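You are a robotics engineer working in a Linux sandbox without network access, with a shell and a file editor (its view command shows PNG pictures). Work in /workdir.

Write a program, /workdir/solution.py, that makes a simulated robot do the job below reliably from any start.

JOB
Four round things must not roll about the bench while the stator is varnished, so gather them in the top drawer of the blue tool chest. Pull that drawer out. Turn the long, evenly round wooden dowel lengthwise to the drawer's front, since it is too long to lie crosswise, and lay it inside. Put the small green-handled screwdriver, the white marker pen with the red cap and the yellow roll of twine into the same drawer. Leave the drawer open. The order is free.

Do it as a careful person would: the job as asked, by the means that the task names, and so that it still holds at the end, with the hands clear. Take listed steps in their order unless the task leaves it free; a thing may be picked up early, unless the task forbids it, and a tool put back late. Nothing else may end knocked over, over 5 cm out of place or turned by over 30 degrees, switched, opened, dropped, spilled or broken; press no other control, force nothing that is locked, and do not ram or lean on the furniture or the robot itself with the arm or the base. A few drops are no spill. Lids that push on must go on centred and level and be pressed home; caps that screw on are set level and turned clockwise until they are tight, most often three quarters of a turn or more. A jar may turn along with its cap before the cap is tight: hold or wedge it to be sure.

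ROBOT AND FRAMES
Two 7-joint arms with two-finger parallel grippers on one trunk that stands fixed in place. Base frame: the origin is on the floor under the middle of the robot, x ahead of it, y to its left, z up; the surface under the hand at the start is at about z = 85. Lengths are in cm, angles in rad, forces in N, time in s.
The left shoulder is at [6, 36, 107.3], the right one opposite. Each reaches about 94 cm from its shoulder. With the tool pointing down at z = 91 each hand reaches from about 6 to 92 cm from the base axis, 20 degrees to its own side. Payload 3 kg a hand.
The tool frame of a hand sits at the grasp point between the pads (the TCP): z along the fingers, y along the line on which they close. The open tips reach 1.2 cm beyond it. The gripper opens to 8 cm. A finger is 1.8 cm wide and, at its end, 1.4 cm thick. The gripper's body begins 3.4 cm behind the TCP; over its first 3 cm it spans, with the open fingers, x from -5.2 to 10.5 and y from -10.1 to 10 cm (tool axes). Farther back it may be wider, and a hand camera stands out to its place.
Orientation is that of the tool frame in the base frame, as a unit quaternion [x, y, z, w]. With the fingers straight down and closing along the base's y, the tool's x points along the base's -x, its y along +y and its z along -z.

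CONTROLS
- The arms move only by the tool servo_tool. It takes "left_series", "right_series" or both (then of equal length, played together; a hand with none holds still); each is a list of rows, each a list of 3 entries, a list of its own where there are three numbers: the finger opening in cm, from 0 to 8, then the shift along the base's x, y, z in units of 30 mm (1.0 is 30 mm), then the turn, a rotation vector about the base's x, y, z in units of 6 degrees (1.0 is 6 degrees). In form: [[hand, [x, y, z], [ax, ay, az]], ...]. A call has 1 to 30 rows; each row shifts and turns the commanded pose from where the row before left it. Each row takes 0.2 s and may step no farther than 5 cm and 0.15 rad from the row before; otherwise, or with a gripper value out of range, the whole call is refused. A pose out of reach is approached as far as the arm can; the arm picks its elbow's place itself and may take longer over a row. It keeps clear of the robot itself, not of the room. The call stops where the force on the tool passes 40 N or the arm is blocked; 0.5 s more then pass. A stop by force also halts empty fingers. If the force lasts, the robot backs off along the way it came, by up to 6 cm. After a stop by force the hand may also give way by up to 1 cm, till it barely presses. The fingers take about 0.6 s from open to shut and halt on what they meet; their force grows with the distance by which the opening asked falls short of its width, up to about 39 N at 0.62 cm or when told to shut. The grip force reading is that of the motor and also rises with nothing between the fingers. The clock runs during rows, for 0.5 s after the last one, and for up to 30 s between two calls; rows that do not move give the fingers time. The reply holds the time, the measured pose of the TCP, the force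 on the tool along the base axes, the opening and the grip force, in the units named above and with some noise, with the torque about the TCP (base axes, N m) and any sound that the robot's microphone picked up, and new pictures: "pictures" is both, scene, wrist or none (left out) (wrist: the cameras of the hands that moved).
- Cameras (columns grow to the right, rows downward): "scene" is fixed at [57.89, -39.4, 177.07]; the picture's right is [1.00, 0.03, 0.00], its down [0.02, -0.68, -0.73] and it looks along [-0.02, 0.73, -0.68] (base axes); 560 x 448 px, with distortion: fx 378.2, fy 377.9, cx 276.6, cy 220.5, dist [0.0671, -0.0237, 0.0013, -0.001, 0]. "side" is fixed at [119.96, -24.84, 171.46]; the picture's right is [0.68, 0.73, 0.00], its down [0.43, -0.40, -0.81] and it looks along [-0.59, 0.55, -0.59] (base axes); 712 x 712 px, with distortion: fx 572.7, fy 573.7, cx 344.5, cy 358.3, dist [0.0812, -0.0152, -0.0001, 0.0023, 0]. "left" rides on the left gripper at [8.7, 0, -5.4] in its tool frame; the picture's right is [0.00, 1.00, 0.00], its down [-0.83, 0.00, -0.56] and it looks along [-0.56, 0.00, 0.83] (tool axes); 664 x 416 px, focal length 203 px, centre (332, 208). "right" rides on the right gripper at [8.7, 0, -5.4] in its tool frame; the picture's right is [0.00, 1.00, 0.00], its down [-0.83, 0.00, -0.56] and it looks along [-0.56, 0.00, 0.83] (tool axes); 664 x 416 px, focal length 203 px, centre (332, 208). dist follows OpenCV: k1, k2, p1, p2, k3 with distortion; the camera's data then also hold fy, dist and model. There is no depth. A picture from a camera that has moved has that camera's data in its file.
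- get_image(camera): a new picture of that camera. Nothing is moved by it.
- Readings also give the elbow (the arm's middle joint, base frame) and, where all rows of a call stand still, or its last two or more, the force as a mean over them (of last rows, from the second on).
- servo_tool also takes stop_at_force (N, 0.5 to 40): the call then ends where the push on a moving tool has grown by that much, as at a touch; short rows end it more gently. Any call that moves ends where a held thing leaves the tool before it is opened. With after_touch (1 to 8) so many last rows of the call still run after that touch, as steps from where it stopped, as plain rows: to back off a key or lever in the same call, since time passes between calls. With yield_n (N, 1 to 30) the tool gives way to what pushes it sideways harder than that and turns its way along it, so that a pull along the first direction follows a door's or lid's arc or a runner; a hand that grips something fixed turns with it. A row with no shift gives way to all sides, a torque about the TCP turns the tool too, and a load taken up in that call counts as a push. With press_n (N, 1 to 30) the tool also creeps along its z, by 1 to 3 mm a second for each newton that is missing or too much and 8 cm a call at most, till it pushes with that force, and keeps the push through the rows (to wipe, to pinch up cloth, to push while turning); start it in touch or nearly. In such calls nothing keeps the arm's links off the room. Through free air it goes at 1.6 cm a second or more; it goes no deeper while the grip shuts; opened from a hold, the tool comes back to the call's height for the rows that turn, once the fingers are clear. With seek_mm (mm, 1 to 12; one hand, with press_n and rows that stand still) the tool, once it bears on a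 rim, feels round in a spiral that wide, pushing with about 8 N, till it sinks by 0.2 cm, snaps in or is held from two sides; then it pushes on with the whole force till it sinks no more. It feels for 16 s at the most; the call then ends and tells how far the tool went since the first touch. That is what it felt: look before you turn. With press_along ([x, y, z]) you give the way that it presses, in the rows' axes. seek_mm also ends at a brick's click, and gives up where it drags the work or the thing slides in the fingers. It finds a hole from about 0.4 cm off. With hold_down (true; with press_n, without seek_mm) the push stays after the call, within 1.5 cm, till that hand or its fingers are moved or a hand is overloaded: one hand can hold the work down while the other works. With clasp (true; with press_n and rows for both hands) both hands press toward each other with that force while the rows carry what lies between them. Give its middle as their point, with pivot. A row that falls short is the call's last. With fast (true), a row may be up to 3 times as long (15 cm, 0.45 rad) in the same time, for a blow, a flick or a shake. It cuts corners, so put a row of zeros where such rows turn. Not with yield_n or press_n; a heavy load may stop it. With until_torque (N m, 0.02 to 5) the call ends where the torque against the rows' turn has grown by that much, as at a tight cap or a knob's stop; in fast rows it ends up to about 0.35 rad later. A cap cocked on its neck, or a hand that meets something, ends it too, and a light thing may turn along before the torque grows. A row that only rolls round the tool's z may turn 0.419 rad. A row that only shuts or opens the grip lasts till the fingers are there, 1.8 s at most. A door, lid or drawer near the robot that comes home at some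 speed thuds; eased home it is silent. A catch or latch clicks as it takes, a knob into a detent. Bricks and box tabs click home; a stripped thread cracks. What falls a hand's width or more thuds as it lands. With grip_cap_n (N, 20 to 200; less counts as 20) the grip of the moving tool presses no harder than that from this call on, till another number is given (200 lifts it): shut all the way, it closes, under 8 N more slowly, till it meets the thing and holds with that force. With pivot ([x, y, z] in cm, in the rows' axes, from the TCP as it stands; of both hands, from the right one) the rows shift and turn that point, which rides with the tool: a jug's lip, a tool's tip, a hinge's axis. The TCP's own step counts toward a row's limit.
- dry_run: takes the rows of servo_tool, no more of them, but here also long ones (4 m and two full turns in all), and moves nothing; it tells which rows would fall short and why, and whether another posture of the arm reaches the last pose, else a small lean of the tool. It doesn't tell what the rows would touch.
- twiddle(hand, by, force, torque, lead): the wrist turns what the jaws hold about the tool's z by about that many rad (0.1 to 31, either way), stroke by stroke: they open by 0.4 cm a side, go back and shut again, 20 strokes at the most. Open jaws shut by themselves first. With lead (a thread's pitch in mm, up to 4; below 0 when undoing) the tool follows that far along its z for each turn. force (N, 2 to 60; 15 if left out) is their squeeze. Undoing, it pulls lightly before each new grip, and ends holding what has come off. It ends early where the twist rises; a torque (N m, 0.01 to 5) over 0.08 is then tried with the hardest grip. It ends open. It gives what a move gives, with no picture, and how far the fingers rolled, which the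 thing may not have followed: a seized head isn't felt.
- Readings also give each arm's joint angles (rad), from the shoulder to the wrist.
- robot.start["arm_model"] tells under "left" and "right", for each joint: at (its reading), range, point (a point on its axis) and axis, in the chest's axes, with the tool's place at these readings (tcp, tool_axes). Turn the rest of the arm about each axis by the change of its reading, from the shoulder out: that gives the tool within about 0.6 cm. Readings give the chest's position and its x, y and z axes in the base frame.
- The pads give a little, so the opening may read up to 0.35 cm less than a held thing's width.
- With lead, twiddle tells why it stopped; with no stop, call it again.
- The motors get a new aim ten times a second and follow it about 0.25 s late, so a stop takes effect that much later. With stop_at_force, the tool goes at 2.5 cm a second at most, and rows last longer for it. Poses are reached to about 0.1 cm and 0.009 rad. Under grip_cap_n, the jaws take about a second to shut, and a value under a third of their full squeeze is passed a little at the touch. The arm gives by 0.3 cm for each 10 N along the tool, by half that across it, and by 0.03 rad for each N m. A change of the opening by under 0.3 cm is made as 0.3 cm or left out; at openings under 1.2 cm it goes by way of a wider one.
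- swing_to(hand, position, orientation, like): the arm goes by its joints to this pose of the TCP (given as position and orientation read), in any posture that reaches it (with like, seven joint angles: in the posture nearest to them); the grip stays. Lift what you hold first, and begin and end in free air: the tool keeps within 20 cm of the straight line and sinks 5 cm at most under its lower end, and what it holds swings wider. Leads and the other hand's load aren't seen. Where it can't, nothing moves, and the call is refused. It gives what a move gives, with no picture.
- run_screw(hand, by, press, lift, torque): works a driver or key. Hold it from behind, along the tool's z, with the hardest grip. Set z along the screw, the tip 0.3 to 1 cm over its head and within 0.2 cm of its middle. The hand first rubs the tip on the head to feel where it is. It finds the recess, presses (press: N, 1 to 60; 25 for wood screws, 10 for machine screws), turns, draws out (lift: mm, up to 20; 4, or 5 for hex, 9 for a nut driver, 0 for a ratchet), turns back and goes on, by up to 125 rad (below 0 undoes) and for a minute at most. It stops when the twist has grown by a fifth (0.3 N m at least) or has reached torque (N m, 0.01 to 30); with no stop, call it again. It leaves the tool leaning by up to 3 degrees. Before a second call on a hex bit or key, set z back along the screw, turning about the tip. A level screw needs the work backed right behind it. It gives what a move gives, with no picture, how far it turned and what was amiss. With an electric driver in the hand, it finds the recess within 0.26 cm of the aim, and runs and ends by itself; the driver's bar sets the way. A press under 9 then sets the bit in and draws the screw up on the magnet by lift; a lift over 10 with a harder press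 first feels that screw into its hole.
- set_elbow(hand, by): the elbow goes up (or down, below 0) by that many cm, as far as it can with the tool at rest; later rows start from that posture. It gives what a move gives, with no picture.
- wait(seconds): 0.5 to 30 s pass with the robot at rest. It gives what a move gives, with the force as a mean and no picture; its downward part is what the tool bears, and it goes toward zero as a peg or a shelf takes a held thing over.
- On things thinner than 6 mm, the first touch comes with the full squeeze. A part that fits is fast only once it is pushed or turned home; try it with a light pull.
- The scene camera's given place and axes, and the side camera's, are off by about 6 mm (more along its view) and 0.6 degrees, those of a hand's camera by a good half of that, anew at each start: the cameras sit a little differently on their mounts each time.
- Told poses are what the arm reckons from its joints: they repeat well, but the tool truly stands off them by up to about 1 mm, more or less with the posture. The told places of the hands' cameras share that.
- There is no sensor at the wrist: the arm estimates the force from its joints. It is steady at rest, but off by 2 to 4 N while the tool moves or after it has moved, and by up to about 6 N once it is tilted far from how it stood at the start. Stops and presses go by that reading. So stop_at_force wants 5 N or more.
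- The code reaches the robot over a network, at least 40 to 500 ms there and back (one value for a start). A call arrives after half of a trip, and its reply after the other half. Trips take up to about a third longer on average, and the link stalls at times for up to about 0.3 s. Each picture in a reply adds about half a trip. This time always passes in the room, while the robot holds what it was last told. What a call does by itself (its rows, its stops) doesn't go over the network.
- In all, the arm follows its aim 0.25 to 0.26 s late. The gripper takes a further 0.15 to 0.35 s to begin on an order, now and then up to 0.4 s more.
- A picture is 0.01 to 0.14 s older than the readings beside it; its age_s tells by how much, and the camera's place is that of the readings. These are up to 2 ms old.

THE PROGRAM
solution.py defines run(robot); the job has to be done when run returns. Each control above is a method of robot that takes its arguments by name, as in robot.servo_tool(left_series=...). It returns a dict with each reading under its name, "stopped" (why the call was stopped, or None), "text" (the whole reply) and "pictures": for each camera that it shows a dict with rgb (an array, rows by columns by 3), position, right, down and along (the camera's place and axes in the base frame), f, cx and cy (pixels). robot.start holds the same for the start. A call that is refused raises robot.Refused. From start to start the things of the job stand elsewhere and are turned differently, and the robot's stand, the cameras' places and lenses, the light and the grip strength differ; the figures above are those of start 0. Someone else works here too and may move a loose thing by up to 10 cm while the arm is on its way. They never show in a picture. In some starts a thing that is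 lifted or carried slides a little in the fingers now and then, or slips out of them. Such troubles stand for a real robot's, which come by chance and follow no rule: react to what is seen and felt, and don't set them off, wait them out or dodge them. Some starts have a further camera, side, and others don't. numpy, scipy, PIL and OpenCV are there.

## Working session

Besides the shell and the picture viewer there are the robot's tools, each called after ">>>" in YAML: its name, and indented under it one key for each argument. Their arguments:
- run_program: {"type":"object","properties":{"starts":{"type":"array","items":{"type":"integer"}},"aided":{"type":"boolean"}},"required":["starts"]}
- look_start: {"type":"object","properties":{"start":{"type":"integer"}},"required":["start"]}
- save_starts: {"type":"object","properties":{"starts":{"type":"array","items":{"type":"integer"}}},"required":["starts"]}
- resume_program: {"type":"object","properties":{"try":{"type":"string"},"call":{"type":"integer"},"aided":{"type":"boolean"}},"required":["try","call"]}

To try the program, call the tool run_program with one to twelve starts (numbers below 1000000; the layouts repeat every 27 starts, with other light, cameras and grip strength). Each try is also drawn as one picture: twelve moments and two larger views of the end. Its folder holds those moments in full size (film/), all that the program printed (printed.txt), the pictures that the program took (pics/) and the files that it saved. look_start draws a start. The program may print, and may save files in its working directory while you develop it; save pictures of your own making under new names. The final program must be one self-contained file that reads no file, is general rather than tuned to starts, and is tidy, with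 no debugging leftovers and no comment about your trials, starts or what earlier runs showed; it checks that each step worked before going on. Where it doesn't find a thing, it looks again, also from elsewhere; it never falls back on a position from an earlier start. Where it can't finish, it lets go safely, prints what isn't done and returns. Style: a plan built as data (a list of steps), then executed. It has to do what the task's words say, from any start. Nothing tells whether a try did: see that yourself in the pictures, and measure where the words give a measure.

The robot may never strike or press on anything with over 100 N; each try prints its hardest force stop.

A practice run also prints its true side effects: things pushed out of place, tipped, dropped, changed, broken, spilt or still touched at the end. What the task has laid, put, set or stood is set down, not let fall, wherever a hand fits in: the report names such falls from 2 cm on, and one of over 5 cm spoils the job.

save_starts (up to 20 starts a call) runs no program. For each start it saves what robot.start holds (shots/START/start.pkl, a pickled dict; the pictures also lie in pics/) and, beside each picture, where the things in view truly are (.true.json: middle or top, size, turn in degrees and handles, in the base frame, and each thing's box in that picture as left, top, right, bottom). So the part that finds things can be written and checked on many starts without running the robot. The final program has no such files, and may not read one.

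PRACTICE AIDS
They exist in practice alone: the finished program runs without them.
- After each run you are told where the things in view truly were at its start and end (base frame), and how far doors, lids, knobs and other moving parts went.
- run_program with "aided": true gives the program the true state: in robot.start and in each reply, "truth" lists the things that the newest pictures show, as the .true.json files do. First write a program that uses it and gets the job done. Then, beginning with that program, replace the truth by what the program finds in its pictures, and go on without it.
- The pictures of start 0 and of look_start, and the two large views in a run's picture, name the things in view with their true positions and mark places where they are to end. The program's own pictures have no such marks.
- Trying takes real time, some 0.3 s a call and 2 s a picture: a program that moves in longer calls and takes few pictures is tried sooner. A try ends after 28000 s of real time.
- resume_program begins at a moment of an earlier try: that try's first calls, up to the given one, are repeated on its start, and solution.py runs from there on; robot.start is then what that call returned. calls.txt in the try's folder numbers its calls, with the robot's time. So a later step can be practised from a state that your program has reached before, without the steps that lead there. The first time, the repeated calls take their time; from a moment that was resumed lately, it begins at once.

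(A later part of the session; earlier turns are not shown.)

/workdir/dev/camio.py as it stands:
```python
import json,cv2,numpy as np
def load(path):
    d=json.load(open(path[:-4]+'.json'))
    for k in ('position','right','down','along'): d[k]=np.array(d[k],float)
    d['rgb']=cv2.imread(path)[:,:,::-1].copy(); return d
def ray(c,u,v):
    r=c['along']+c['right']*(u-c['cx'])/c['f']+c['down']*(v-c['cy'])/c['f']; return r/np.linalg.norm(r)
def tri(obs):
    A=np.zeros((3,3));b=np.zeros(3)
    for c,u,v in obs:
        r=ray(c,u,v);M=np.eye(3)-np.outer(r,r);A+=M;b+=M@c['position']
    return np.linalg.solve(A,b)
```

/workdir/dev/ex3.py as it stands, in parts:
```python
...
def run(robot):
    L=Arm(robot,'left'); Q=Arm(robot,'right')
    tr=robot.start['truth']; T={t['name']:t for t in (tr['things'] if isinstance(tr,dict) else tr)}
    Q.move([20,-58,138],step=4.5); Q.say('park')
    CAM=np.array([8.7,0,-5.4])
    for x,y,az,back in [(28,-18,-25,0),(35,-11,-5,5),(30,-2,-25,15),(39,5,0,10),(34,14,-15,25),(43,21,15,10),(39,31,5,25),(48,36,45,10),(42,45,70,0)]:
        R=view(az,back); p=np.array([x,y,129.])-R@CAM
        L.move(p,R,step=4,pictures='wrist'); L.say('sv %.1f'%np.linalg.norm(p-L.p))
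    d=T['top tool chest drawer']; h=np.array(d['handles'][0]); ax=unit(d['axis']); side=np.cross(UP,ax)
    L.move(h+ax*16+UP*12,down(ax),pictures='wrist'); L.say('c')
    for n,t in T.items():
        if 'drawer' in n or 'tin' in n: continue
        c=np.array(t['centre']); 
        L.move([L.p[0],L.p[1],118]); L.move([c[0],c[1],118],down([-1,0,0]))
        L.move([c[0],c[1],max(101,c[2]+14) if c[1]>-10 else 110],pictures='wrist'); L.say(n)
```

View /workdir/view/a.png

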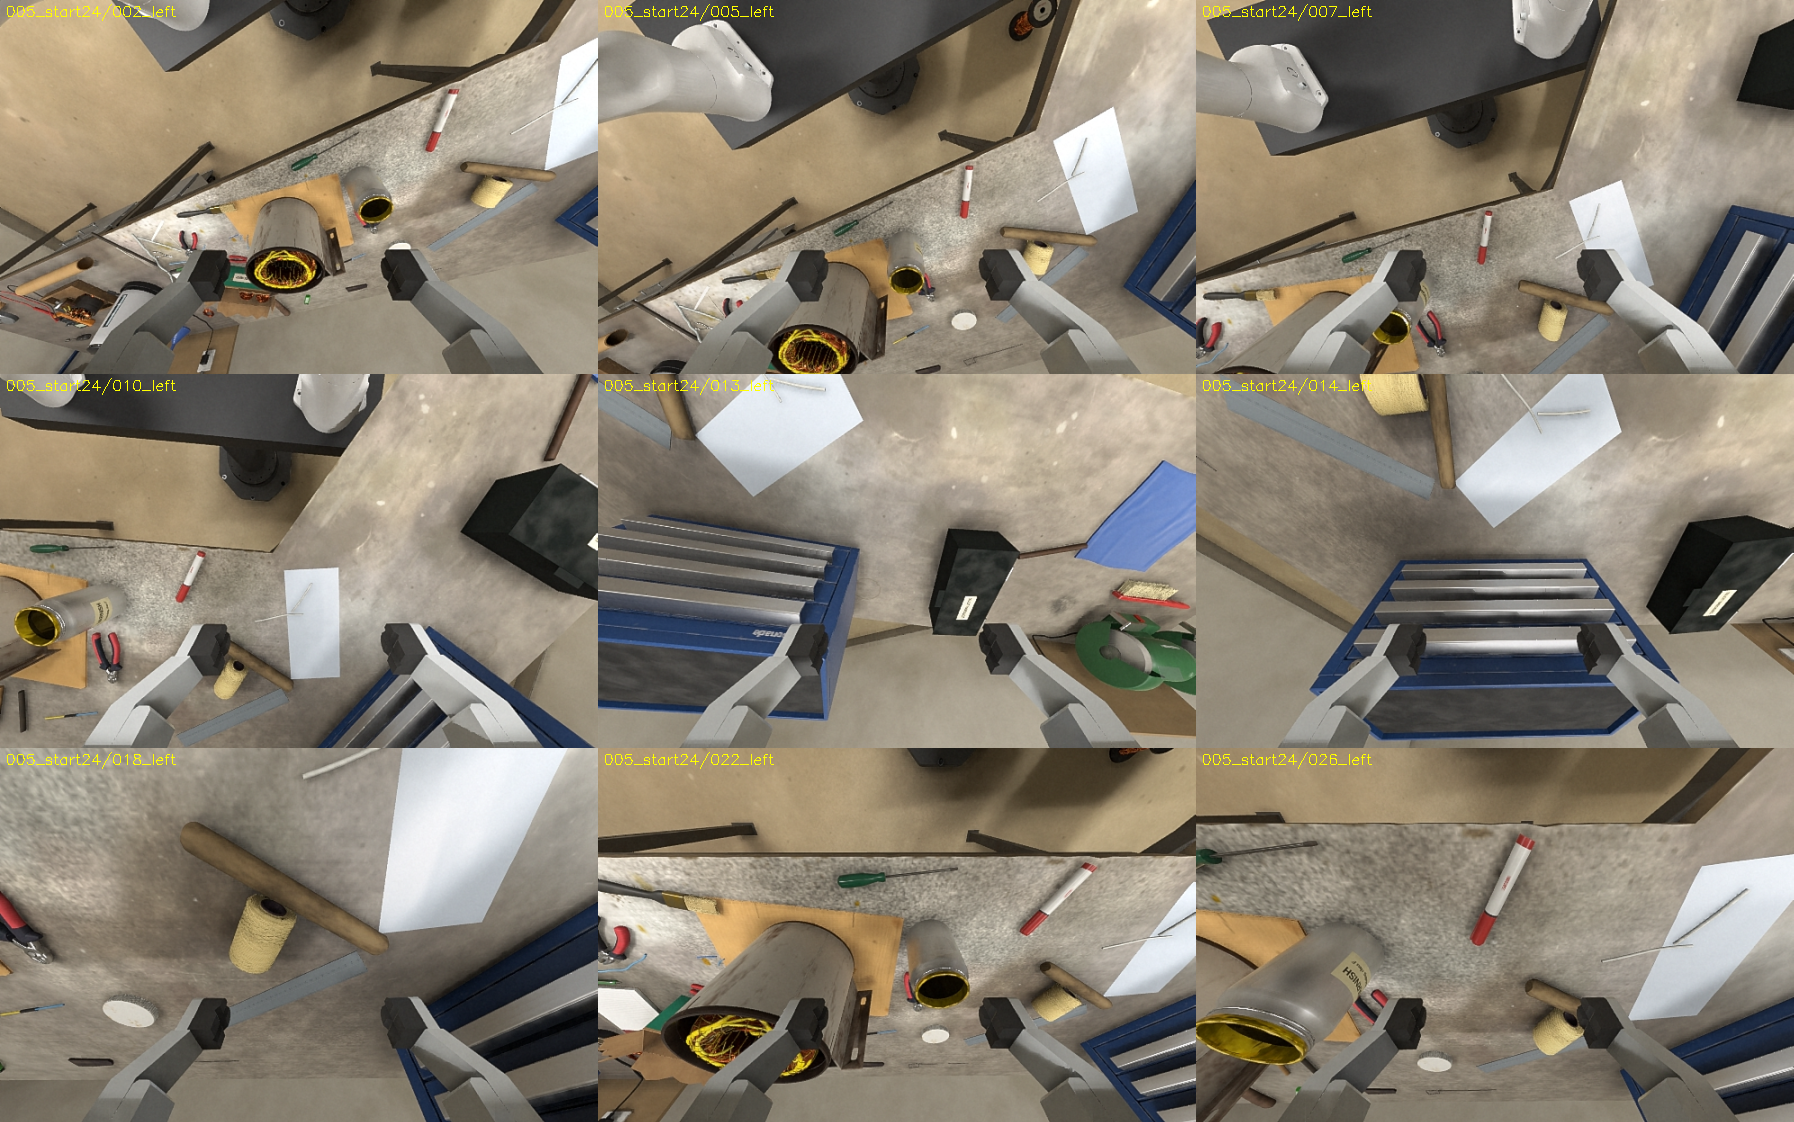

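```bash
cd /workdir/dev; cat > p0_head.py <<'E'
"""Gather the dowel, the screwdriver, the marker and the twine in the top drawer of the tool chest.

The left arm does the work and its hand camera does the seeing; the right arm is parked aside.
Lengths are in cm, forces in N, and everything is in the base frame unless it says otherwise.
"""
from dataclasses import dataclass, replace
from itertools import product

import cv2
import numpy as np
from scipy import ndimage, optimize
from scipy.spatial.transform import Rotation

UP = np.array([0.0, 0.0, 1.0])
NOMINAL_BENCH_Z = 85.0
CAMERA_IN_TOOL = np.array([8.7, 0.0, -5.4])


class Trouble(Exception):
    """A step did not work out."""


# ---------------------------------------------------------------- geometry

def unit(v):
    v = np.asarray(v, float)
    return v / np.linalg.norm(v)


def heading(angle):
    return np.array([np.cos(angle), np.sin(angle), 0.0])


def bearing(v):
    return float(np.arctan2(v[1], v[0]))


def turn(axis, angle):
    return cv2.Rodrigues(np.asarray(axis, float) * angle)[0]


def turn_between(a, b):
    """The rotation vector that takes frame a to frame b."""
    return Rotation.from_matrix(b @ a.T).as_rotvec()


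def frame(z, x):
    z = unit(z)
    x = unit(x - z * (x @ z))
    return np.column_stack([x, np.cross(z, x), z])


def pointing_down(camera_side, lean=0.0):
    """Fingers down with the camera toward camera_side, the fingertips leaning that way by lean."""
    return frame(-UP * np.cos(lean) + camera_side * np.sin(lean), camera_side)


def at_height(p, z):
    return np.array([p[0], p[1], z])


def box_points(box, step):
    """Points on the faces of a box given as (low, high) for each of its three axes."""
    axes = [np.linspace(lo, hi, max(2, int(np.ceil((hi - lo) / step)) + 1)) for lo, hi in box]
    points = np.array(list(product(*axes)))
    return points[np.isclose(points[:, :, None], np.array(box)).any(axis=(1, 2))]


def box_distance(points, box):
    box = np.array(box)
    d = np.abs(points - box.mean(axis=1)) - (box[:, 1] - box[:, 0]) / 2
    return np.linalg.norm(np.maximum(d, 0), axis=-1) + np.minimum(d.max(axis=-1), 0)


def segment_distance(points, a, b):
    t = np.clip((points - a) @ (b - a) / ((b - a) @ (b - a)), 0, 1)
    return np.linalg.norm(points - a - t[..., None] * (b - a), axis=-1)


# ---------------------------------------------------------------- the hand's shape, in tool axes

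FINGERTIP = 1.2
PALM = 3.4
HAND_BOXES = [
    ((-2.1, 2.1), (-10.2, 10.2), (-6.0, -PALM)),
    ((-3.0, 3.0), (-10.2, 10.2), (-11.0, -6.0)),
    ((-5.4, -3.0), (-1.8, 1.8), (-7.8, -4.2)),
    ((7.3, 11.3), (-1.8, 1.8), (-8.0, -4.5)),
    ((3.0, 7.3), (-1.8, 1.8), (-9.5, -6.5)),
    ((-3.0, 3.0), (-9.8, 9.8), (-15.5, -11.0)),
]


def finger_boxes(gap):
    boxes = []
    for width, inner, outer, depth in ((0.9, 0.0, 1.45, (-0.7, FINGERTIP)), (1.0, 0.3, 2.0, (-1.7, -0.7)),
                                       (1.1, 0.8, 2.6, (-PALM, -1.7))):
        boxes.append(((-width, width), (gap / 2 + inner, gap / 2 + outer), depth))
        boxes.append(((-width, width), (-gap / 2 - outer, -gap / 2 - inner), depth))
    return boxes

E
cat > p1_view.py <<'E'

# ---------------------------------------------------------------- pictures

class Grid:
    """A level grid of cells; rows run along its first axis."""

    def __init__(self, middle, half_size, cell, angle=0.0):
        self.middle = at_height(middle, 0.0)
        self.cell = cell
        self.axes = np.array([heading(angle), heading(angle + np.pi / 2)])
        self.shape = tuple(int(2 * h / cell) + 1 for h in half_size)
        self.half = (np.array(self.shape) - 1) / 2

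    def point(self, index, z):
        return self.middle + (np.asarray(index) - self.half) * self.cell @ self.axes + z * UP

    def index(self, points):
        return (points - self.middle) @ self.axes.T / self.cell + self.half

    def points(self, z):
        return self.point(np.moveaxis(np.indices(self.shape), 0, -1), z)


class View:
    """A picture with its camera. gap is the finger opening if the camera rides on a hand."""

    def __init__(self, picture, gap=None):
        self.rgb = np.asarray(picture["rgb"], np.uint8)
        self.told_position = np.array(picture["position"], float)
        told_axes = np.column_stack([picture[k] for k in ("right", "down", "along")])
        self.told_axes = Rotation.from_matrix(told_axes).as_matrix()
        self.position, self.axes = self.told_position, self.told_axes
        self.focal = np.array([picture["f"], picture.get("fy", picture["f"])], float)
        self.centre = np.array([picture["cx"], picture["cy"]], float)
        self.lens = np.array(picture.get("dist", np.zeros(5)), float)
        self.open_view = np.ones(self.rgb.shape[:2], np.uint8)
        if gap is not None:
            self.mask_hand(gap)
        self.colour = self.balanced()

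    def mask_hand(self, gap):
        tool_to_camera = np.array([[0, 1, 0], [-0.828, 0, -0.561], [-0.561, 0, 0.828]])
        for box in finger_boxes(gap):
            corners = np.array(list(product(*[(lo - 0.3, hi + 0.3) for lo, hi in box])))
            seen = (corners - CAMERA_IN_TOOL) @ tool_to_camera.T
            pixels = seen[:, :2] / seen[:, 2:] * self.focal + self.centre
            cv2.fillConvexPoly(self.open_view, cv2.convexHull(pixels.astype(np.int32)), 0)
        self.open_view[int(self.centre[1] + 0.74 * self.focal[1]):] = 0

    def balanced(self):
        """The picture scaled so that its large, nearly grey areas are grey and of brightness 1."""
        image = self.rgb.astype(np.float32) + 4
        pixels = image[self.open_view > 0][::7]
        top = pixels.max(axis=1)
        dull = (top - pixels.min(axis=1)) / top
        usable = (top > 70) & (top < 250)
        if usable.sum() < 100:
            return image / 140
        grey = pixels[usable & (dull <= np.percentile(dull[usable], 60))]
        cast = np.median(grey / grey.mean(axis=1, keepdims=True), axis=0)
        return image / (cast * np.median(grey.mean(axis=1))).astype(np.float32)

    def remount(self, error):
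        """Apply the mounting error: a shift and a rotation vector, in the camera's own axes."""
        self.position = self.told_position + self.told_axes @ error[:3]
        self.axes = self.told_axes @ cv2.Rodrigues(error[3:6])[0]
        return self

    def project(self, points):
        seen = (points - self.position) @ self.axes
        flat = seen[..., :2] / np.maximum(seen[..., 2:], 0.1)
        if self.lens.any():
            r2 = np.minimum((flat ** 2).sum(axis=-1, keepdims=True), 2.0)
            flat = flat * (1 + self.lens[0] * r2 + self.lens[1] * r2 ** 2)
        return np.where(seen[..., 2:] > 0.1, flat * self.focal + self.centre, -1e4)

    def on_level(self, pixels, z):
        """Where the rays of these pixels of a hand camera meet the height z."""
        flat = (pixels - self.centre) / self.focal
        rays = np.concatenate([flat, np.ones_like(flat[..., :1])], axis=-1) @ self.axes.T
        return self.position + rays * (z - self.position[2]) / rays[..., 2:]

    def sample(self, image, points):
        """The image's values at a 2-D array of points, and which of the points are in view."""
        pixels = self.project(points).astype(np.float32)
        values = cv2.remap(image, pixels, None, cv2.INTER_LINEAR)
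        return values, cv2.remap(self.open_view, pixels, None, cv2.INTER_NEAREST) > 0

    def grey(self):
        return cv2.cvtColor(self.rgb, cv2.COLOR_RGB2GRAY).astype(np.float32)


def texture(grey, seen, sigma):
    """Local contrast alone, as an 8-bit image."""
    weight = seen.astype(np.float32)

    def mean(image):
        return cv2.GaussianBlur(image * weight, (0, 0), sigma) / (cv2.GaussianBlur(weight, (0, 0), sigma) + 1e-3)

    detail = grey - mean(grey)
    return np.clip(128 + 45 * weight * detail / np.sqrt(mean(detail ** 2) + 9), 0, 255).astype(np.uint8)


def match_on_bench(a, b):
    """Pixels of the two views that show the same spots of the bench."""
    grid = Grid((a.position + b.position) / 2 + [12, 0, 0], (45, 50), 0.2)
    points = grid.points(NOMINAL_BENCH_Z)
    images, common = [], np.ones(grid.shape, bool)
    for view in (a, b):
        grey, seen = view.sample(view.grey(), points)
        common &= seen & (np.linalg.norm(points - view.position, axis=-1) < 68)
        images.append(texture(cv2.GaussianBlur(grey, (0, 0), 1.0), seen, 6))
    common = cv2.erode(common.astype(np.uint8), np.ones((21, 21), np.uint8))
    spots = cv2.goodFeaturesToTrack(images[0], 400, 0.05, 10, mask=common, blockSize=9)
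    if spots is None:
        return np.zeros((0, 2)), np.zeros((0, 2))
    flow = dict(winSize=(21, 21), maxLevel=1)
    there, found, _ = cv2.calcOpticalFlowPyrLK(images[0], images[1], spots, None, **flow)
    back, _, misfit = cv2.calcOpticalFlowPyrLK(images[1], images[0], there, None, **flow)
    good = ((found[:, 0] > 0) & (np.linalg.norm(back - spots, axis=-1)[:, 0] < 0.3) & (misfit[:, 0] < 20)
            & (np.linalg.norm(there - spots, axis=-1)[:, 0] < 7))
    return tuple(view.project(grid.point(cells[good, 0, ::-1], NOMINAL_BENCH_Z))
                 for view, cells in ((a, spots), (b, there)))


def calibrate(views):
    """The hand camera's mounting error and the bench's height, from overlapping views of the bench."""
    pairs = [(a, b, *match_on_bench(a, b)) for i, a in enumerate(views) for b in views[i + 1:i + 4]]
    if sum(len(pair[2]) for pair in pairs) < 200:
        return np.zeros(6), NOMINAL_BENCH_Z
    spread = np.array([0.3, 0.3, 0.3, 0.006, 0.006, 0.006, 0.3])

    def gaps(x):
        for view in views:
            view.remount(x * spread)
        z = NOMINAL_BENCH_Z + x[6] * spread[6]
        return np.concatenate([(a.on_level(pa, z) - b.on_level(pb, z))[:, :2] for a, b, pa, pb in pairs])

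    x = np.zeros(7)
    for scale in (0.4, 0.25, 0.15, 0.1, 0.1, 0.1):
        weight = 0.15 / scale / (1 + (gaps(x) ** 2).sum(axis=1, keepdims=True) / scale ** 2)
        x = optimize.least_squares(lambda v: np.append(gaps(v) * weight, v), x, max_nfev=4).x
    return (x * spread)[:6], NOMINAL_BENCH_Z + x[6] * spread[6]


def stereo_points(a, b, bench_z):
    """Points on the surfaces that two views from about the same height both show."""
    base = b.position - a.position
    length, along = np.linalg.norm(base), unit(base)
    axes = frame(-UP + along * along[2], along)
    focal, half, levels = 190.0, 250, 96
    u, v = np.meshgrid(np.arange(-half - levels, half), np.arange(-half, half))
    rays = np.stack([u / focal, v / focal, np.ones(u.shape)], axis=-1) @ axes.T
    images, masks = [], []
    for view in (a, b):
        grey, seen = view.sample(view.grey(), view.position + rays)
        images.append(grey.astype(np.uint8))
        masks.append(ndimage.binary_erosion(seen, iterations=4))
    least = int(focal * length / (a.position[2] - bench_z + 4))
    matcher = cv2.StereoSGBM_create(least, levels, 5, P1=200, P2=1200, disp12MaxDiff=1, preFilterCap=31,
                                    uniquenessRatio=12, speckleWindowSize=50, speckleRange=1,
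                                    mode=cv2.STEREO_SGBM_MODE_HH4)
    shift = matcher.compute(*images).astype(np.float32) / 16
    rows, columns = np.indices(shift.shape, np.float32)
    good = (shift > least + 0.5) & masks[0]
    good &= cv2.remap(masks[1].astype(np.uint8), columns - shift, rows, cv2.INTER_NEAREST) > 0
    left = images[0].astype(np.float32)
    right = cv2.remap(images[1], columns - shift, rows, cv2.INTER_LINEAR).astype(np.float32)
    slopes = [cv2.Sobel(image, cv2.CV_32F, 1, 0) for image in (left, right)]
    cross, power_a, power_b = (cv2.blur(slopes[i] * slopes[j], (5, 5)) for i, j in ((0, 1), (0, 0), (1, 1)))
    good &= cross > 0.65 * np.sqrt((power_a + 150) * (power_b + 150))
    return a.position + rays[good] * (focal * length / shift[good])[:, None]


class Relief:
    """How high things stand above the bench, as far as several pairs of views agree on it."""

    TALLEST = 32

    def __init__(self, views, bench_z):
        self.grid, self.bench_z = Grid((60, 10), (45, 65), 0.5), bench_z
        cell = self.grid.cell
        votes = np.zeros(self.grid.shape + (int(self.TALLEST / cell),), np.uint8)
        for i, a in enumerate(views):
            for b in views[i + 1:i + 3]:
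                if not 4 < np.linalg.norm(a.position - b.position) < 22:
                    continue
                for points in (stereo_points(a, b, bench_z), stereo_points(b, a, bench_z)):
                    index = np.column_stack([self.grid.index(points), (points[:, 2] - bench_z) / cell])
                    index = np.round(index).astype(int)
                    hit = np.zeros(votes.shape, np.uint8)
                    hit[tuple(index[((index >= 0) & (index < votes.shape)).all(axis=1)].T)] = 1
                    votes += ndimage.maximum_filter(hit, (2, 2, 2))
        solid = votes >= 4
        solid[:, :, :2] = False
        labels, _ = ndimage.label(solid, np.ones((3, 3, 3)))
        solid &= np.bincount(labels.ravel())[labels] >= 12
        self.heights = (solid * np.arange(solid.shape[2])).max(axis=2) * cell

E
cat > common.py <<'E'
import glob,json,re,time,sys,pickle
import camio
exec(open('p0_head.py').read()); exec(open('p1_view.py').read())
np.set_printoptions(precision=2,suppress=True,linewidth=170)
def views(run,cam='left'): return [View(camio.load(f),8.0) for f in sorted(glob.glob(f'../runs/{run}/pics/*_{cam}.png'))]
def truth(start):
    T={}
    for f in glob.glob(f'../shots/{start%27}/pics/*.true.json'):
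        for t in json.load(open(f))['things']: T[t['name']]=t
    return T
E
cat > t3.py <<'E'
from common import *
ims=[]
for st in (4,7,13,21,24,49,74,101):
    V=views(f'005_start{st}')
    t=time.time(); e,z=calibrate(V[1:11]); t1=time.time()
    e2,z2=calibrate(V[1:10:2]+V[11:13]); 
    for v in V: v.remount(e)
    t2=time.time(); R=Relief(V[1:11],z); t3=time.time()
    print(st,e[:3],np.degrees(e[3:]),round(z,2),'|',e2[:3],np.degrees(e2[3:]),round(z2,2),'t %.1f %.1f'%(t1-t,t3-t2))
    h=cv2.applyColorMap(np.uint8(np.sqrt(R.heights/32)*255),cv2.COLORMAP_TURBO)
    ims.append(cv2.resize(h,None,fx=2.2,fy=2.2,interpolation=cv2.INTER_NEAREST))
ims.append(ims[0]*0)
cv2.imwrite('../view/a.png',np.vstack([np.hstack(ims[i:i+3]) for i in (0,3,6)]))
E
python3 t3.py
```

```text
4 [0.24 0.14 0.23] [0.18 0.05 0.48] 85.03 | [ 0.2  -0.03  0.17] [0.07 0.01 0.48] 85.09 t 2.8 7.1
7 [ 0.13 -0.19  0.2 ] [0.36 0.11 0.09] 85.15 | [ 0.08 -0.17  0.19] [0.38 0.1  0.12] 85.15 t 2.7 6.4
13 [-0.04  0.34 -0.8 ] [-0.11  0.35 -0.25] 84.82 | [ 0.09  0.   -0.52] [-0.16  0.1  -0.17] 84.84 t 2.8 6.4
21 [ 0.06  0.26 -0.51] [ 0.11  0.18 -0.14] 84.98 | [ 0.07 -0.08 -0.32] [ 0.02  0.09 -0.11] 84.83 t 2.1 5.8
24 [-0.3   0.12  0.4 ] [-0.25  0.02  0.13] 85.29 | [0.04 0.06 0.28] [-0.05 -0.04  0.15] 85.18 t 2.2 5.5
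49 [ 0.09  0.31 -0.72] [-0.04  0.49  0.02] 85.07 | [-0.08  0.2  -0.49] [-0.22  0.41  0.06] 84.89 t 2.5 6.4
74 [ 0.1   0.04 -0.13] [-0.06 -0.24 -0.41] 85.08 | [ 0.04 -0.02 -0.16] [-0.15 -0.21 -0.37] 85.11 t 2.4 6.9
101 [-0.26  0.32  0.21] [ 0.25 -0.22 -0.  ] 85.11 | [-0.3   0.25  0.25] [ 0.26 -0.21 -0.03] 85.06 t 2.6 5.8
```

View /workdir/view/a.png

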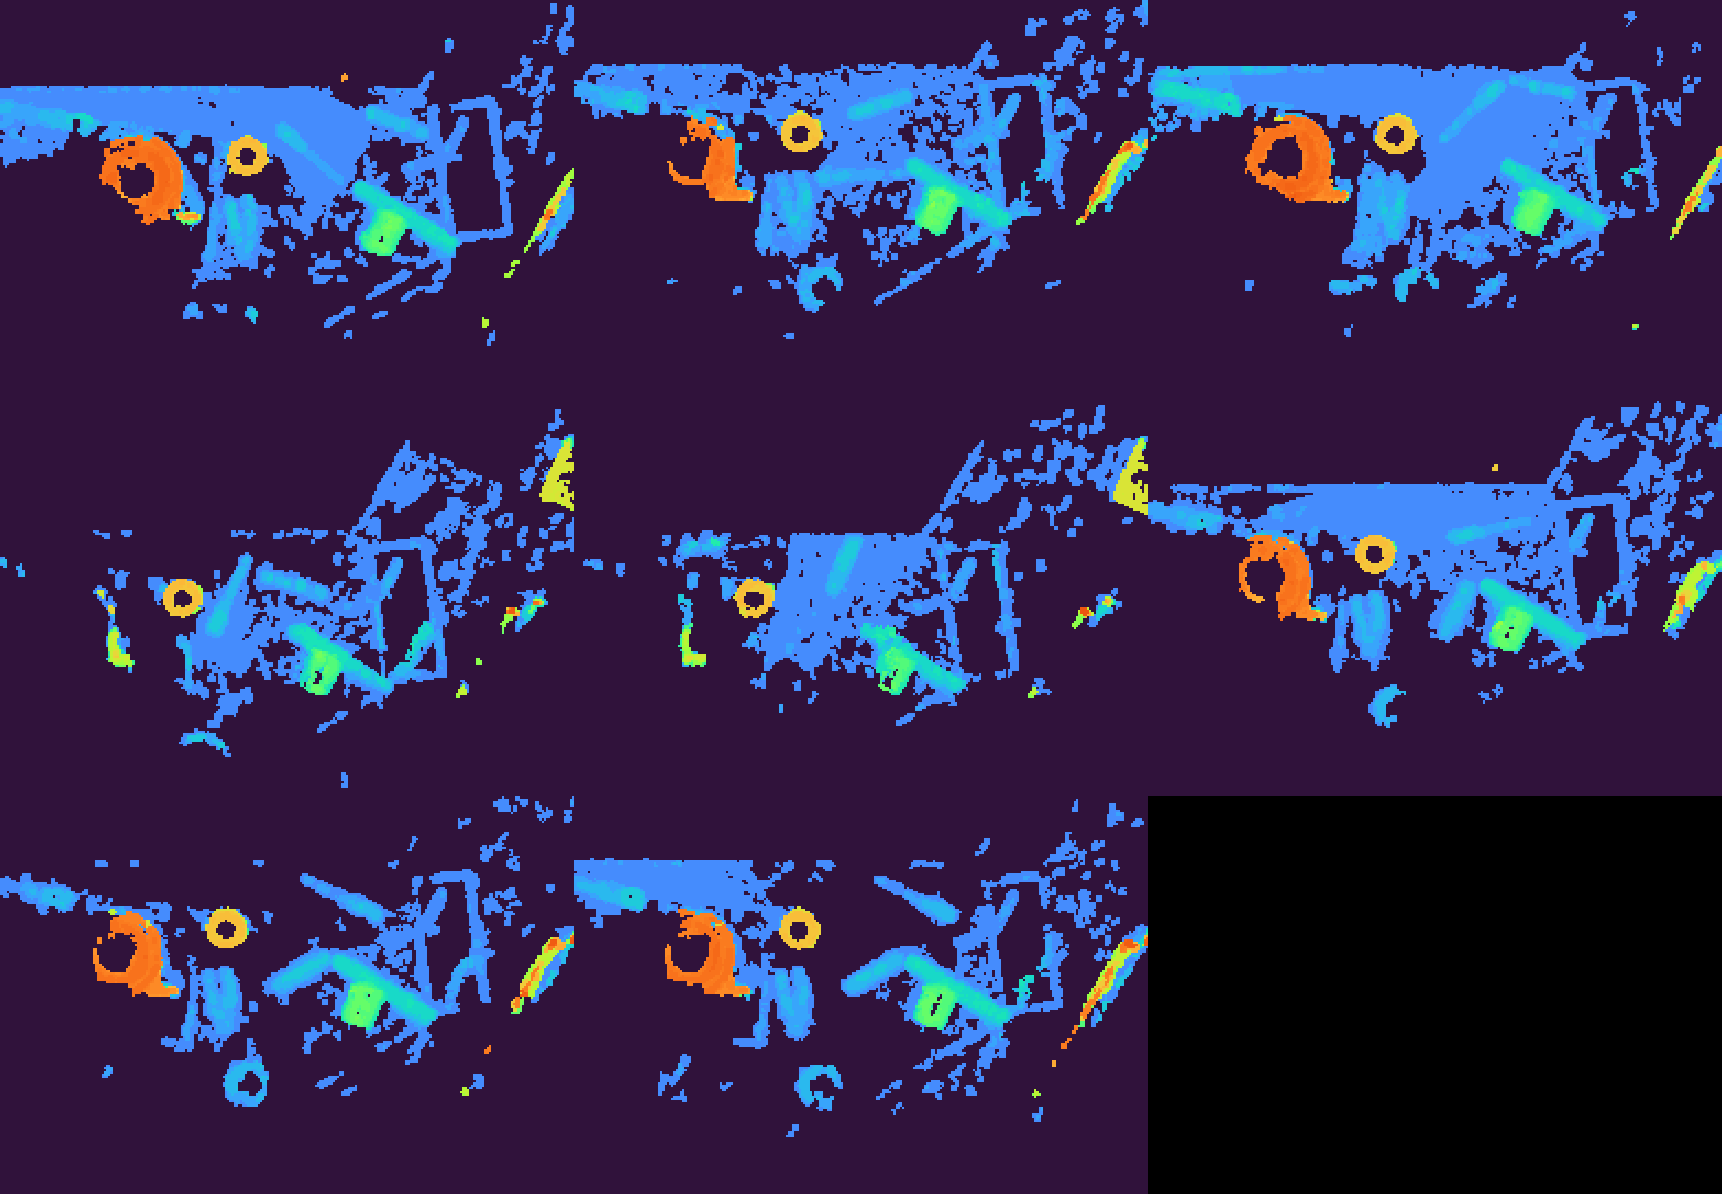

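```bash
cd /workdir/dev; cat > t4.py <<'E'
from common import *
rows=[]
for st in (4,7,13,21,24,49,74,101):
    V=views(f'005_start{st}'); T=truth(st); e,z=calibrate(V[1:11])
    row=[]
    for k,n in enumerate(['wooden dowel','small screwdriver','marker pen','lacing twine roll']):
        v=V[11+k].remount(e); t=T[n]; a=np.radians(t['yaw']+(90 if 'twine' in n else 0))
        if 'twine' in n: a=np.radians(-32)
        g=Grid(t['centre'],(3.5 if k<3 else 3.5,(14,11,8,6)[k]),0.045,a-np.pi/2)
        im,_=v.sample(v.colour,g.points(t['centre'][2])); im=np.uint8(np.clip(im*130,0,255))[:,:,::-1].copy()
        H,W=im.shape[:2]; L=max(t['size'])/2/.045; r=min(t['size'])/2/.045
        cv2.rectangle(im,(int(W/2-L),int(H/2-r)),(int(W/2+L),int(H/2+r)),(255,0,255),1)
        row.append(im)
    rows.append(np.hstack(row))
cv2.imwrite('../view/a.png',np.vstack(rows))
E
python3 t4.py
```

```text
(no output)
```

View /workdir/view/a.png

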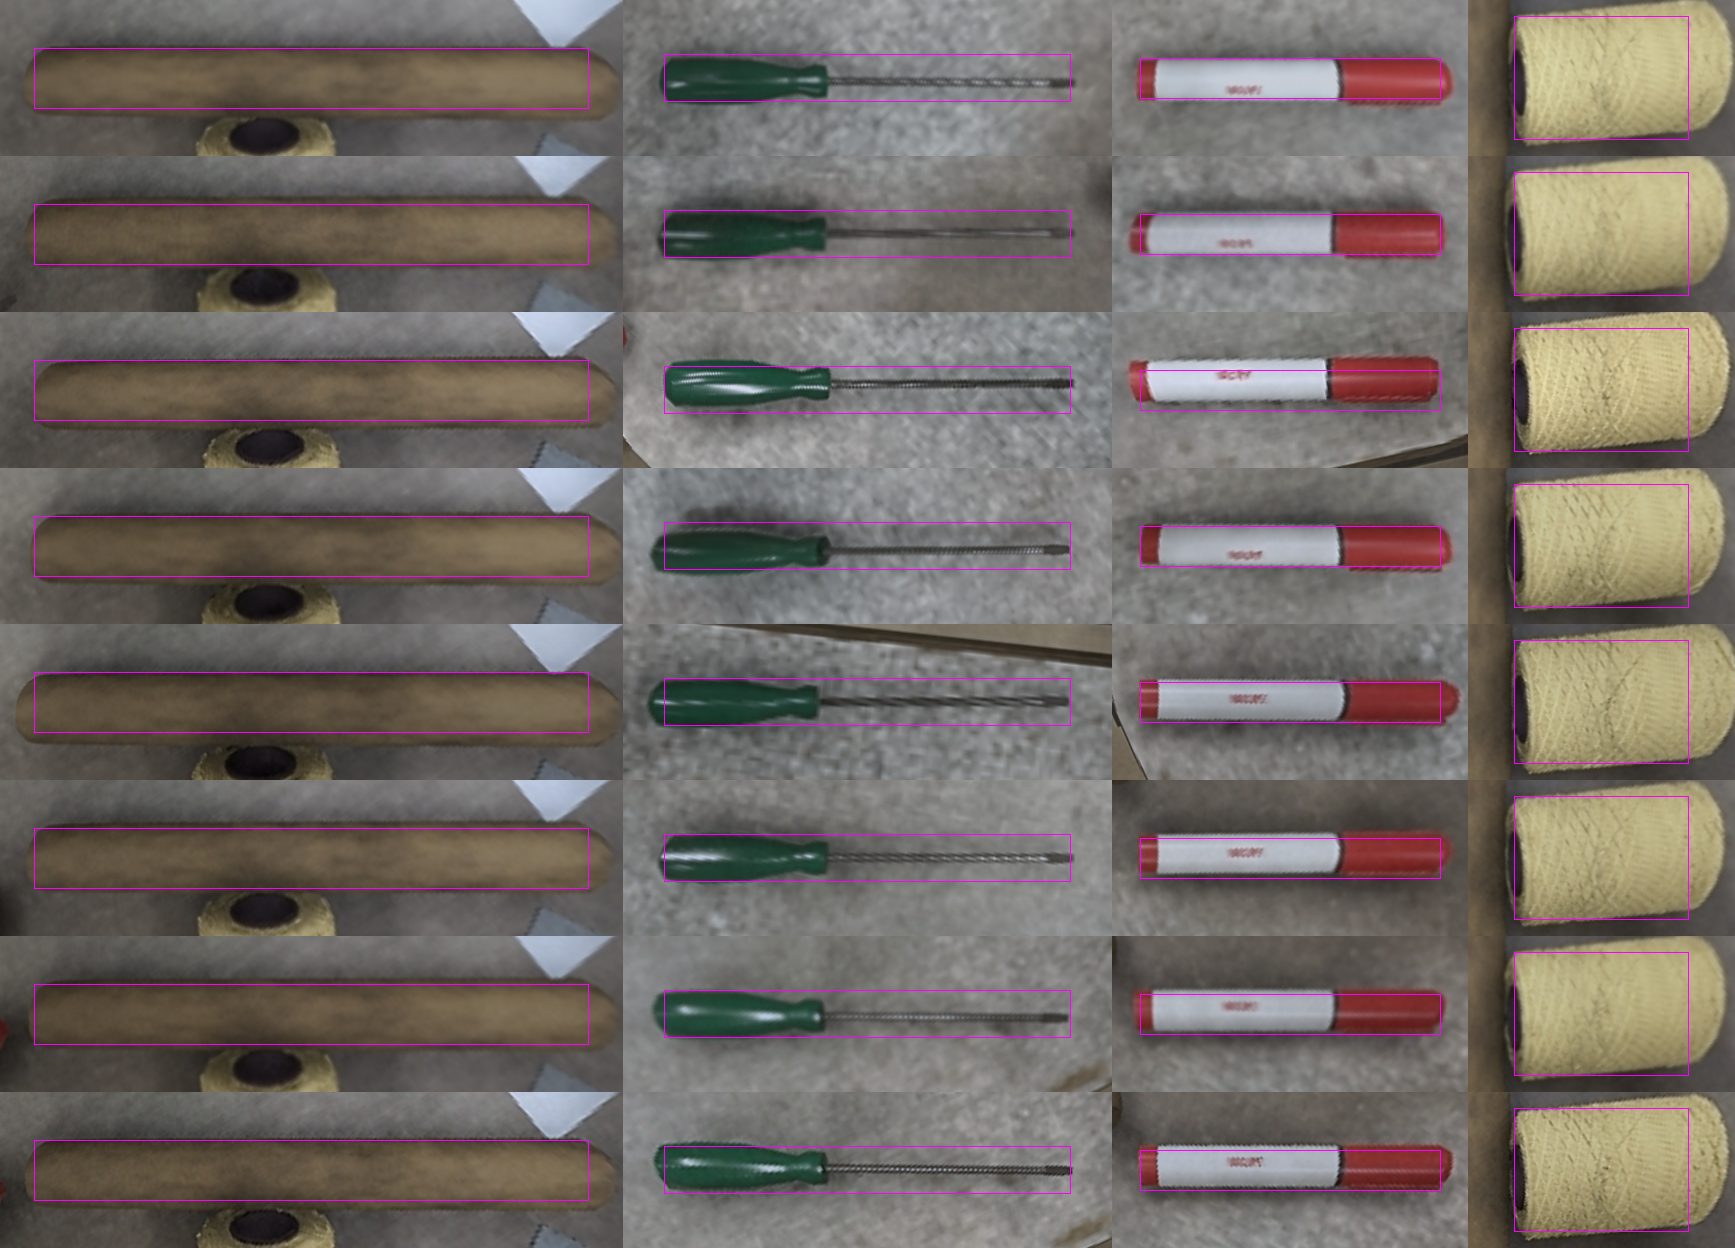

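```bash
cd /workdir/dev; cat > t5.py <<'E'
from common import *
import collections
def feats(c): c=np.asarray(c); return np.stack([np.log(c[...,0]/c[...,1]),np.log(c[...,1]/c[...,2]),np.log(c.mean(-1))],-1)
S=collections.defaultdict(list)
def add(v,T):
    def pts(n,a,b,dy=0,off=0):
        t=T[n]; d=heading(np.radians(t['yaw']+off)); return np.array(t['centre'])+np.linspace(a,b,9)[:,None]*d+dy*np.cross(UP,d)
    h=np.array(T['top tool chest drawer']['handles'][0]); u=np.array([-.515,-.857,0]); s=np.cross(UP,u)
    for k,P in dict(wood=pts('wooden dowel',-10,10),bench_by_dowel=pts('wooden dowel',-10,5,3.5),green=pts('small screwdriver',-8,-4),red=pts('marker pen',3,6),white=pts('marker pen',-5,1),
        bench_by_marker=pts('marker pen',-5,1,2.5),shaft=pts('small screwdriver',-1,8),bench_by_shaft=pts('small screwdriver',-1,8,1),yellow=pts('lacing twine roll',-2,2,0,90),blue=h-3.4*u+3.5*UP+np.linspace(-15,10,9)[:,None]*s).items():
        c,ok=v.sample(v.colour,P[None]); 
        if ok.all(): S[k].append(np.median(feats(c[0]),0))
for st in (4,7,13,21,24,49,74,101):
    V=views(f'005_start{st}'); T=truth(st); e,z=calibrate(V[1:11])
    for v in V: add(v.remount(e),T)
    if st in (4,24):
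        h=np.array(T['wooden dowel']['centre']); P=Grid(h+[-6,-10,0],(3,3),.3).points(85)
        for v in V:
            c,ok=v.sample(v.rgb.astype('f4'),P)
            if ok.all(): c2,_=v.sample(v.colour,P); print(st,feats(c.mean((0,1))),feats(c2.mean((0,1))))
def rep():
    for k,a in S.items(): a=np.array(a); print('%16s'%k,len(a),*[np.percentile(a[:,i],[3,15,50,85,97]) for i in range(3)])
rep(); S.clear()
for st in range(40):
    s=pickle.load(open(f'../shots/{st}/start.pkl','rb')); T=truth(st)
    add(View(s['pictures']['left'],8),T); add(View(s['pictures']['right'],8),T)
print(); rep()
E
python3 t5.py
```

```text
4 [0.07 0.13 4.56] [ 0.05  0.08 -0.35]
4 [0.05 0.1  4.63] [ 0.03  0.04 -0.25]
4 [0.05 0.1  4.74] [ 0.03  0.05 -0.19]
4 [0.06 0.11 4.69] [ 0.05  0.07 -0.21]
4 [0.06 0.11 4.73] [ 0.04  0.06 -0.22]
4 [0.06 0.12 4.73] [ 0.04  0.07 -0.18]
4 [0.07 0.13 4.73] [ 0.05  0.09 -0.24]
4 [0.07 0.13 4.77] [ 0.05  0.08 -0.22]
4 [0.09 0.16 4.48] [ 0.08  0.12 -0.41]
4 [0.06 0.11 4.72] [ 0.05  0.06 -0.29]
4 [0.06 0.13 4.54] [ 0.05  0.08 -0.51]
4 [0.08 0.15 4.43] [ 0.06  0.1  -0.37]
24 [0.11 0.2  4.77] [ 0.05  0.08 -0.26]
24 [0.1  0.17 4.78] [ 0.03  0.04 -0.2 ]
24 [0.1  0.17 4.74] [ 0.04  0.06 -0.26]
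24 [0.1  0.17 4.87] [ 0.04  0.06 -0.21]
24 [0.11 0.19 4.7 ] [ 0.06  0.1  -0.3 ]
24 [0.11 0.2  4.63] [ 0.05  0.08 -0.34]
24 [0.11 0.2  4.79] [ 0.05  0.09 -0.28]
24 [0.12 0.22 4.54] [ 0.08  0.13 -0.45]
24 [0.09 0.15 4.62] [ 0.03  0.04 -0.35]
24 [0.1  0.18 4.56] [ 0.05  0.07 -0.38]
24 [0.12 0.2  4.66] [ 0.06  0.1  -0.33]
            wood 80 [0.1  0.11 0.12 0.13 0.14] [0.2  0.21 0.22 0.24 0.25] [-0.5  -0.39 -0.3  -0.23 -0.19]
  bench_by_dowel 86 [-0.02 -0.01 -0.01  0.    0.01] [-0.03 -0.02 -0.01  0.01  0.02] [-0.2  -0.14 -0.03  0.03  0.07]
           green 78 [-0.64 -0.55 -0.4  -0.28 -0.23] [0.03 0.06 0.12 0.2  0.23] [-1.09 -0.92 -0.6  -0.3  -0.07]
             red 86 [0.47 0.61 0.83 0.96 1.04] [-0.06 -0.05 -0.02  0.01  0.02] [-0.63 -0.48 -0.3  -0.1   0.09]
           white 88 [-0.05 -0.05 -0.03 -0.02 -0.01] [-0.1  -0.07 -0.06 -0.04 -0.02] [0.14 0.29 0.37 0.49 0.55]
 bench_by_marker 88 [-0.01 -0.    0.01  0.05  0.07] [-0.    0.01  0.03  0.07  0.09] [-0.65 -0.39 -0.17  0.06  0.15]
           shaft 80 [-0.03 -0.02  0.    0.02  0.04] [-0.02 -0.01  0.02  0.05  0.08] [-0.74 -0.54 -0.33 -0.1  -0.03]
  bench_by_shaft 81 [-0.03 -0.02 -0.01  0.01  0.03] [-0.02 -0.01  0.01  0.03  0.05] [-0.25 -0.16 -0.03  0.09  0.18]
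          yellow 98 [0.01 0.04 0.06 0.08 0.08] [0.24 0.27 0.29 0.33 0.35] [-0.13 -0.    0.15  0.24  0.3 ]

            wood 80 [0.11 0.11 0.12 0.12 0.13] [0.19 0.2  0.21 0.22 0.23] [-0.46 -0.35 -0.29 -0.24 -0.21]
  bench_by_dowel 80 [-0.02 -0.01 -0.01 -0.    0.  ] [-0.03 -0.02 -0.02 -0.01  0.  ] [-0.29 -0.19 -0.1  -0.03  0.04]
           green 80 [-0.55 -0.46 -0.34 -0.24 -0.16] [0.02 0.06 0.11 0.15 0.2 ] [-0.99 -0.8  -0.6  -0.38 -0.12]
             red 80 [0.49 0.58 0.72 0.89 1.  ] [-0.06 -0.05 -0.03  0.01  0.03] [-0.62 -0.49 -0.29 -0.13 -0.01]
           white 80 [-0.08 -0.07 -0.04 -0.03 -0.01] [-0.12 -0.09 -0.06 -0.05 -0.03] [0.19 0.3  0.39 0.44 0.47]
 bench_by_marker 80 [-0.02 -0.01 -0.    0.01  0.04] [-0.01 -0.    0.01  0.02  0.05] [-0.31 -0.16 -0.03  0.06  0.1 ]
           shaft 80 [-0.03 -0.03 -0.01  0.02  0.04] [-0.02 -0.01  0.    0.03  0.05] [-0.4  -0.32 -0.1   0.03  0.08]
  bench_by_shaft 80 [-0.04 -0.03 -0.02  0.02  0.04] [-0.03 -0.01 -0.    0.03  0.05] [-0.42 -0.14 -0.01  0.1   0.16]
          yellow 80 [-0.03  0.01  0.04  0.06  0.07] [0.23 0.25 0.27 0.29 0.31] [0.08 0.15 0.2  0.25 0.28]
            blue 17 [-0.4  -0.4  -0.37 -0.29 -0.25] [-0.54 -0.52 -0.5  -0.46 -0.39] [-0.97 -0.89 -0.83 -0.74 -0.64]
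```

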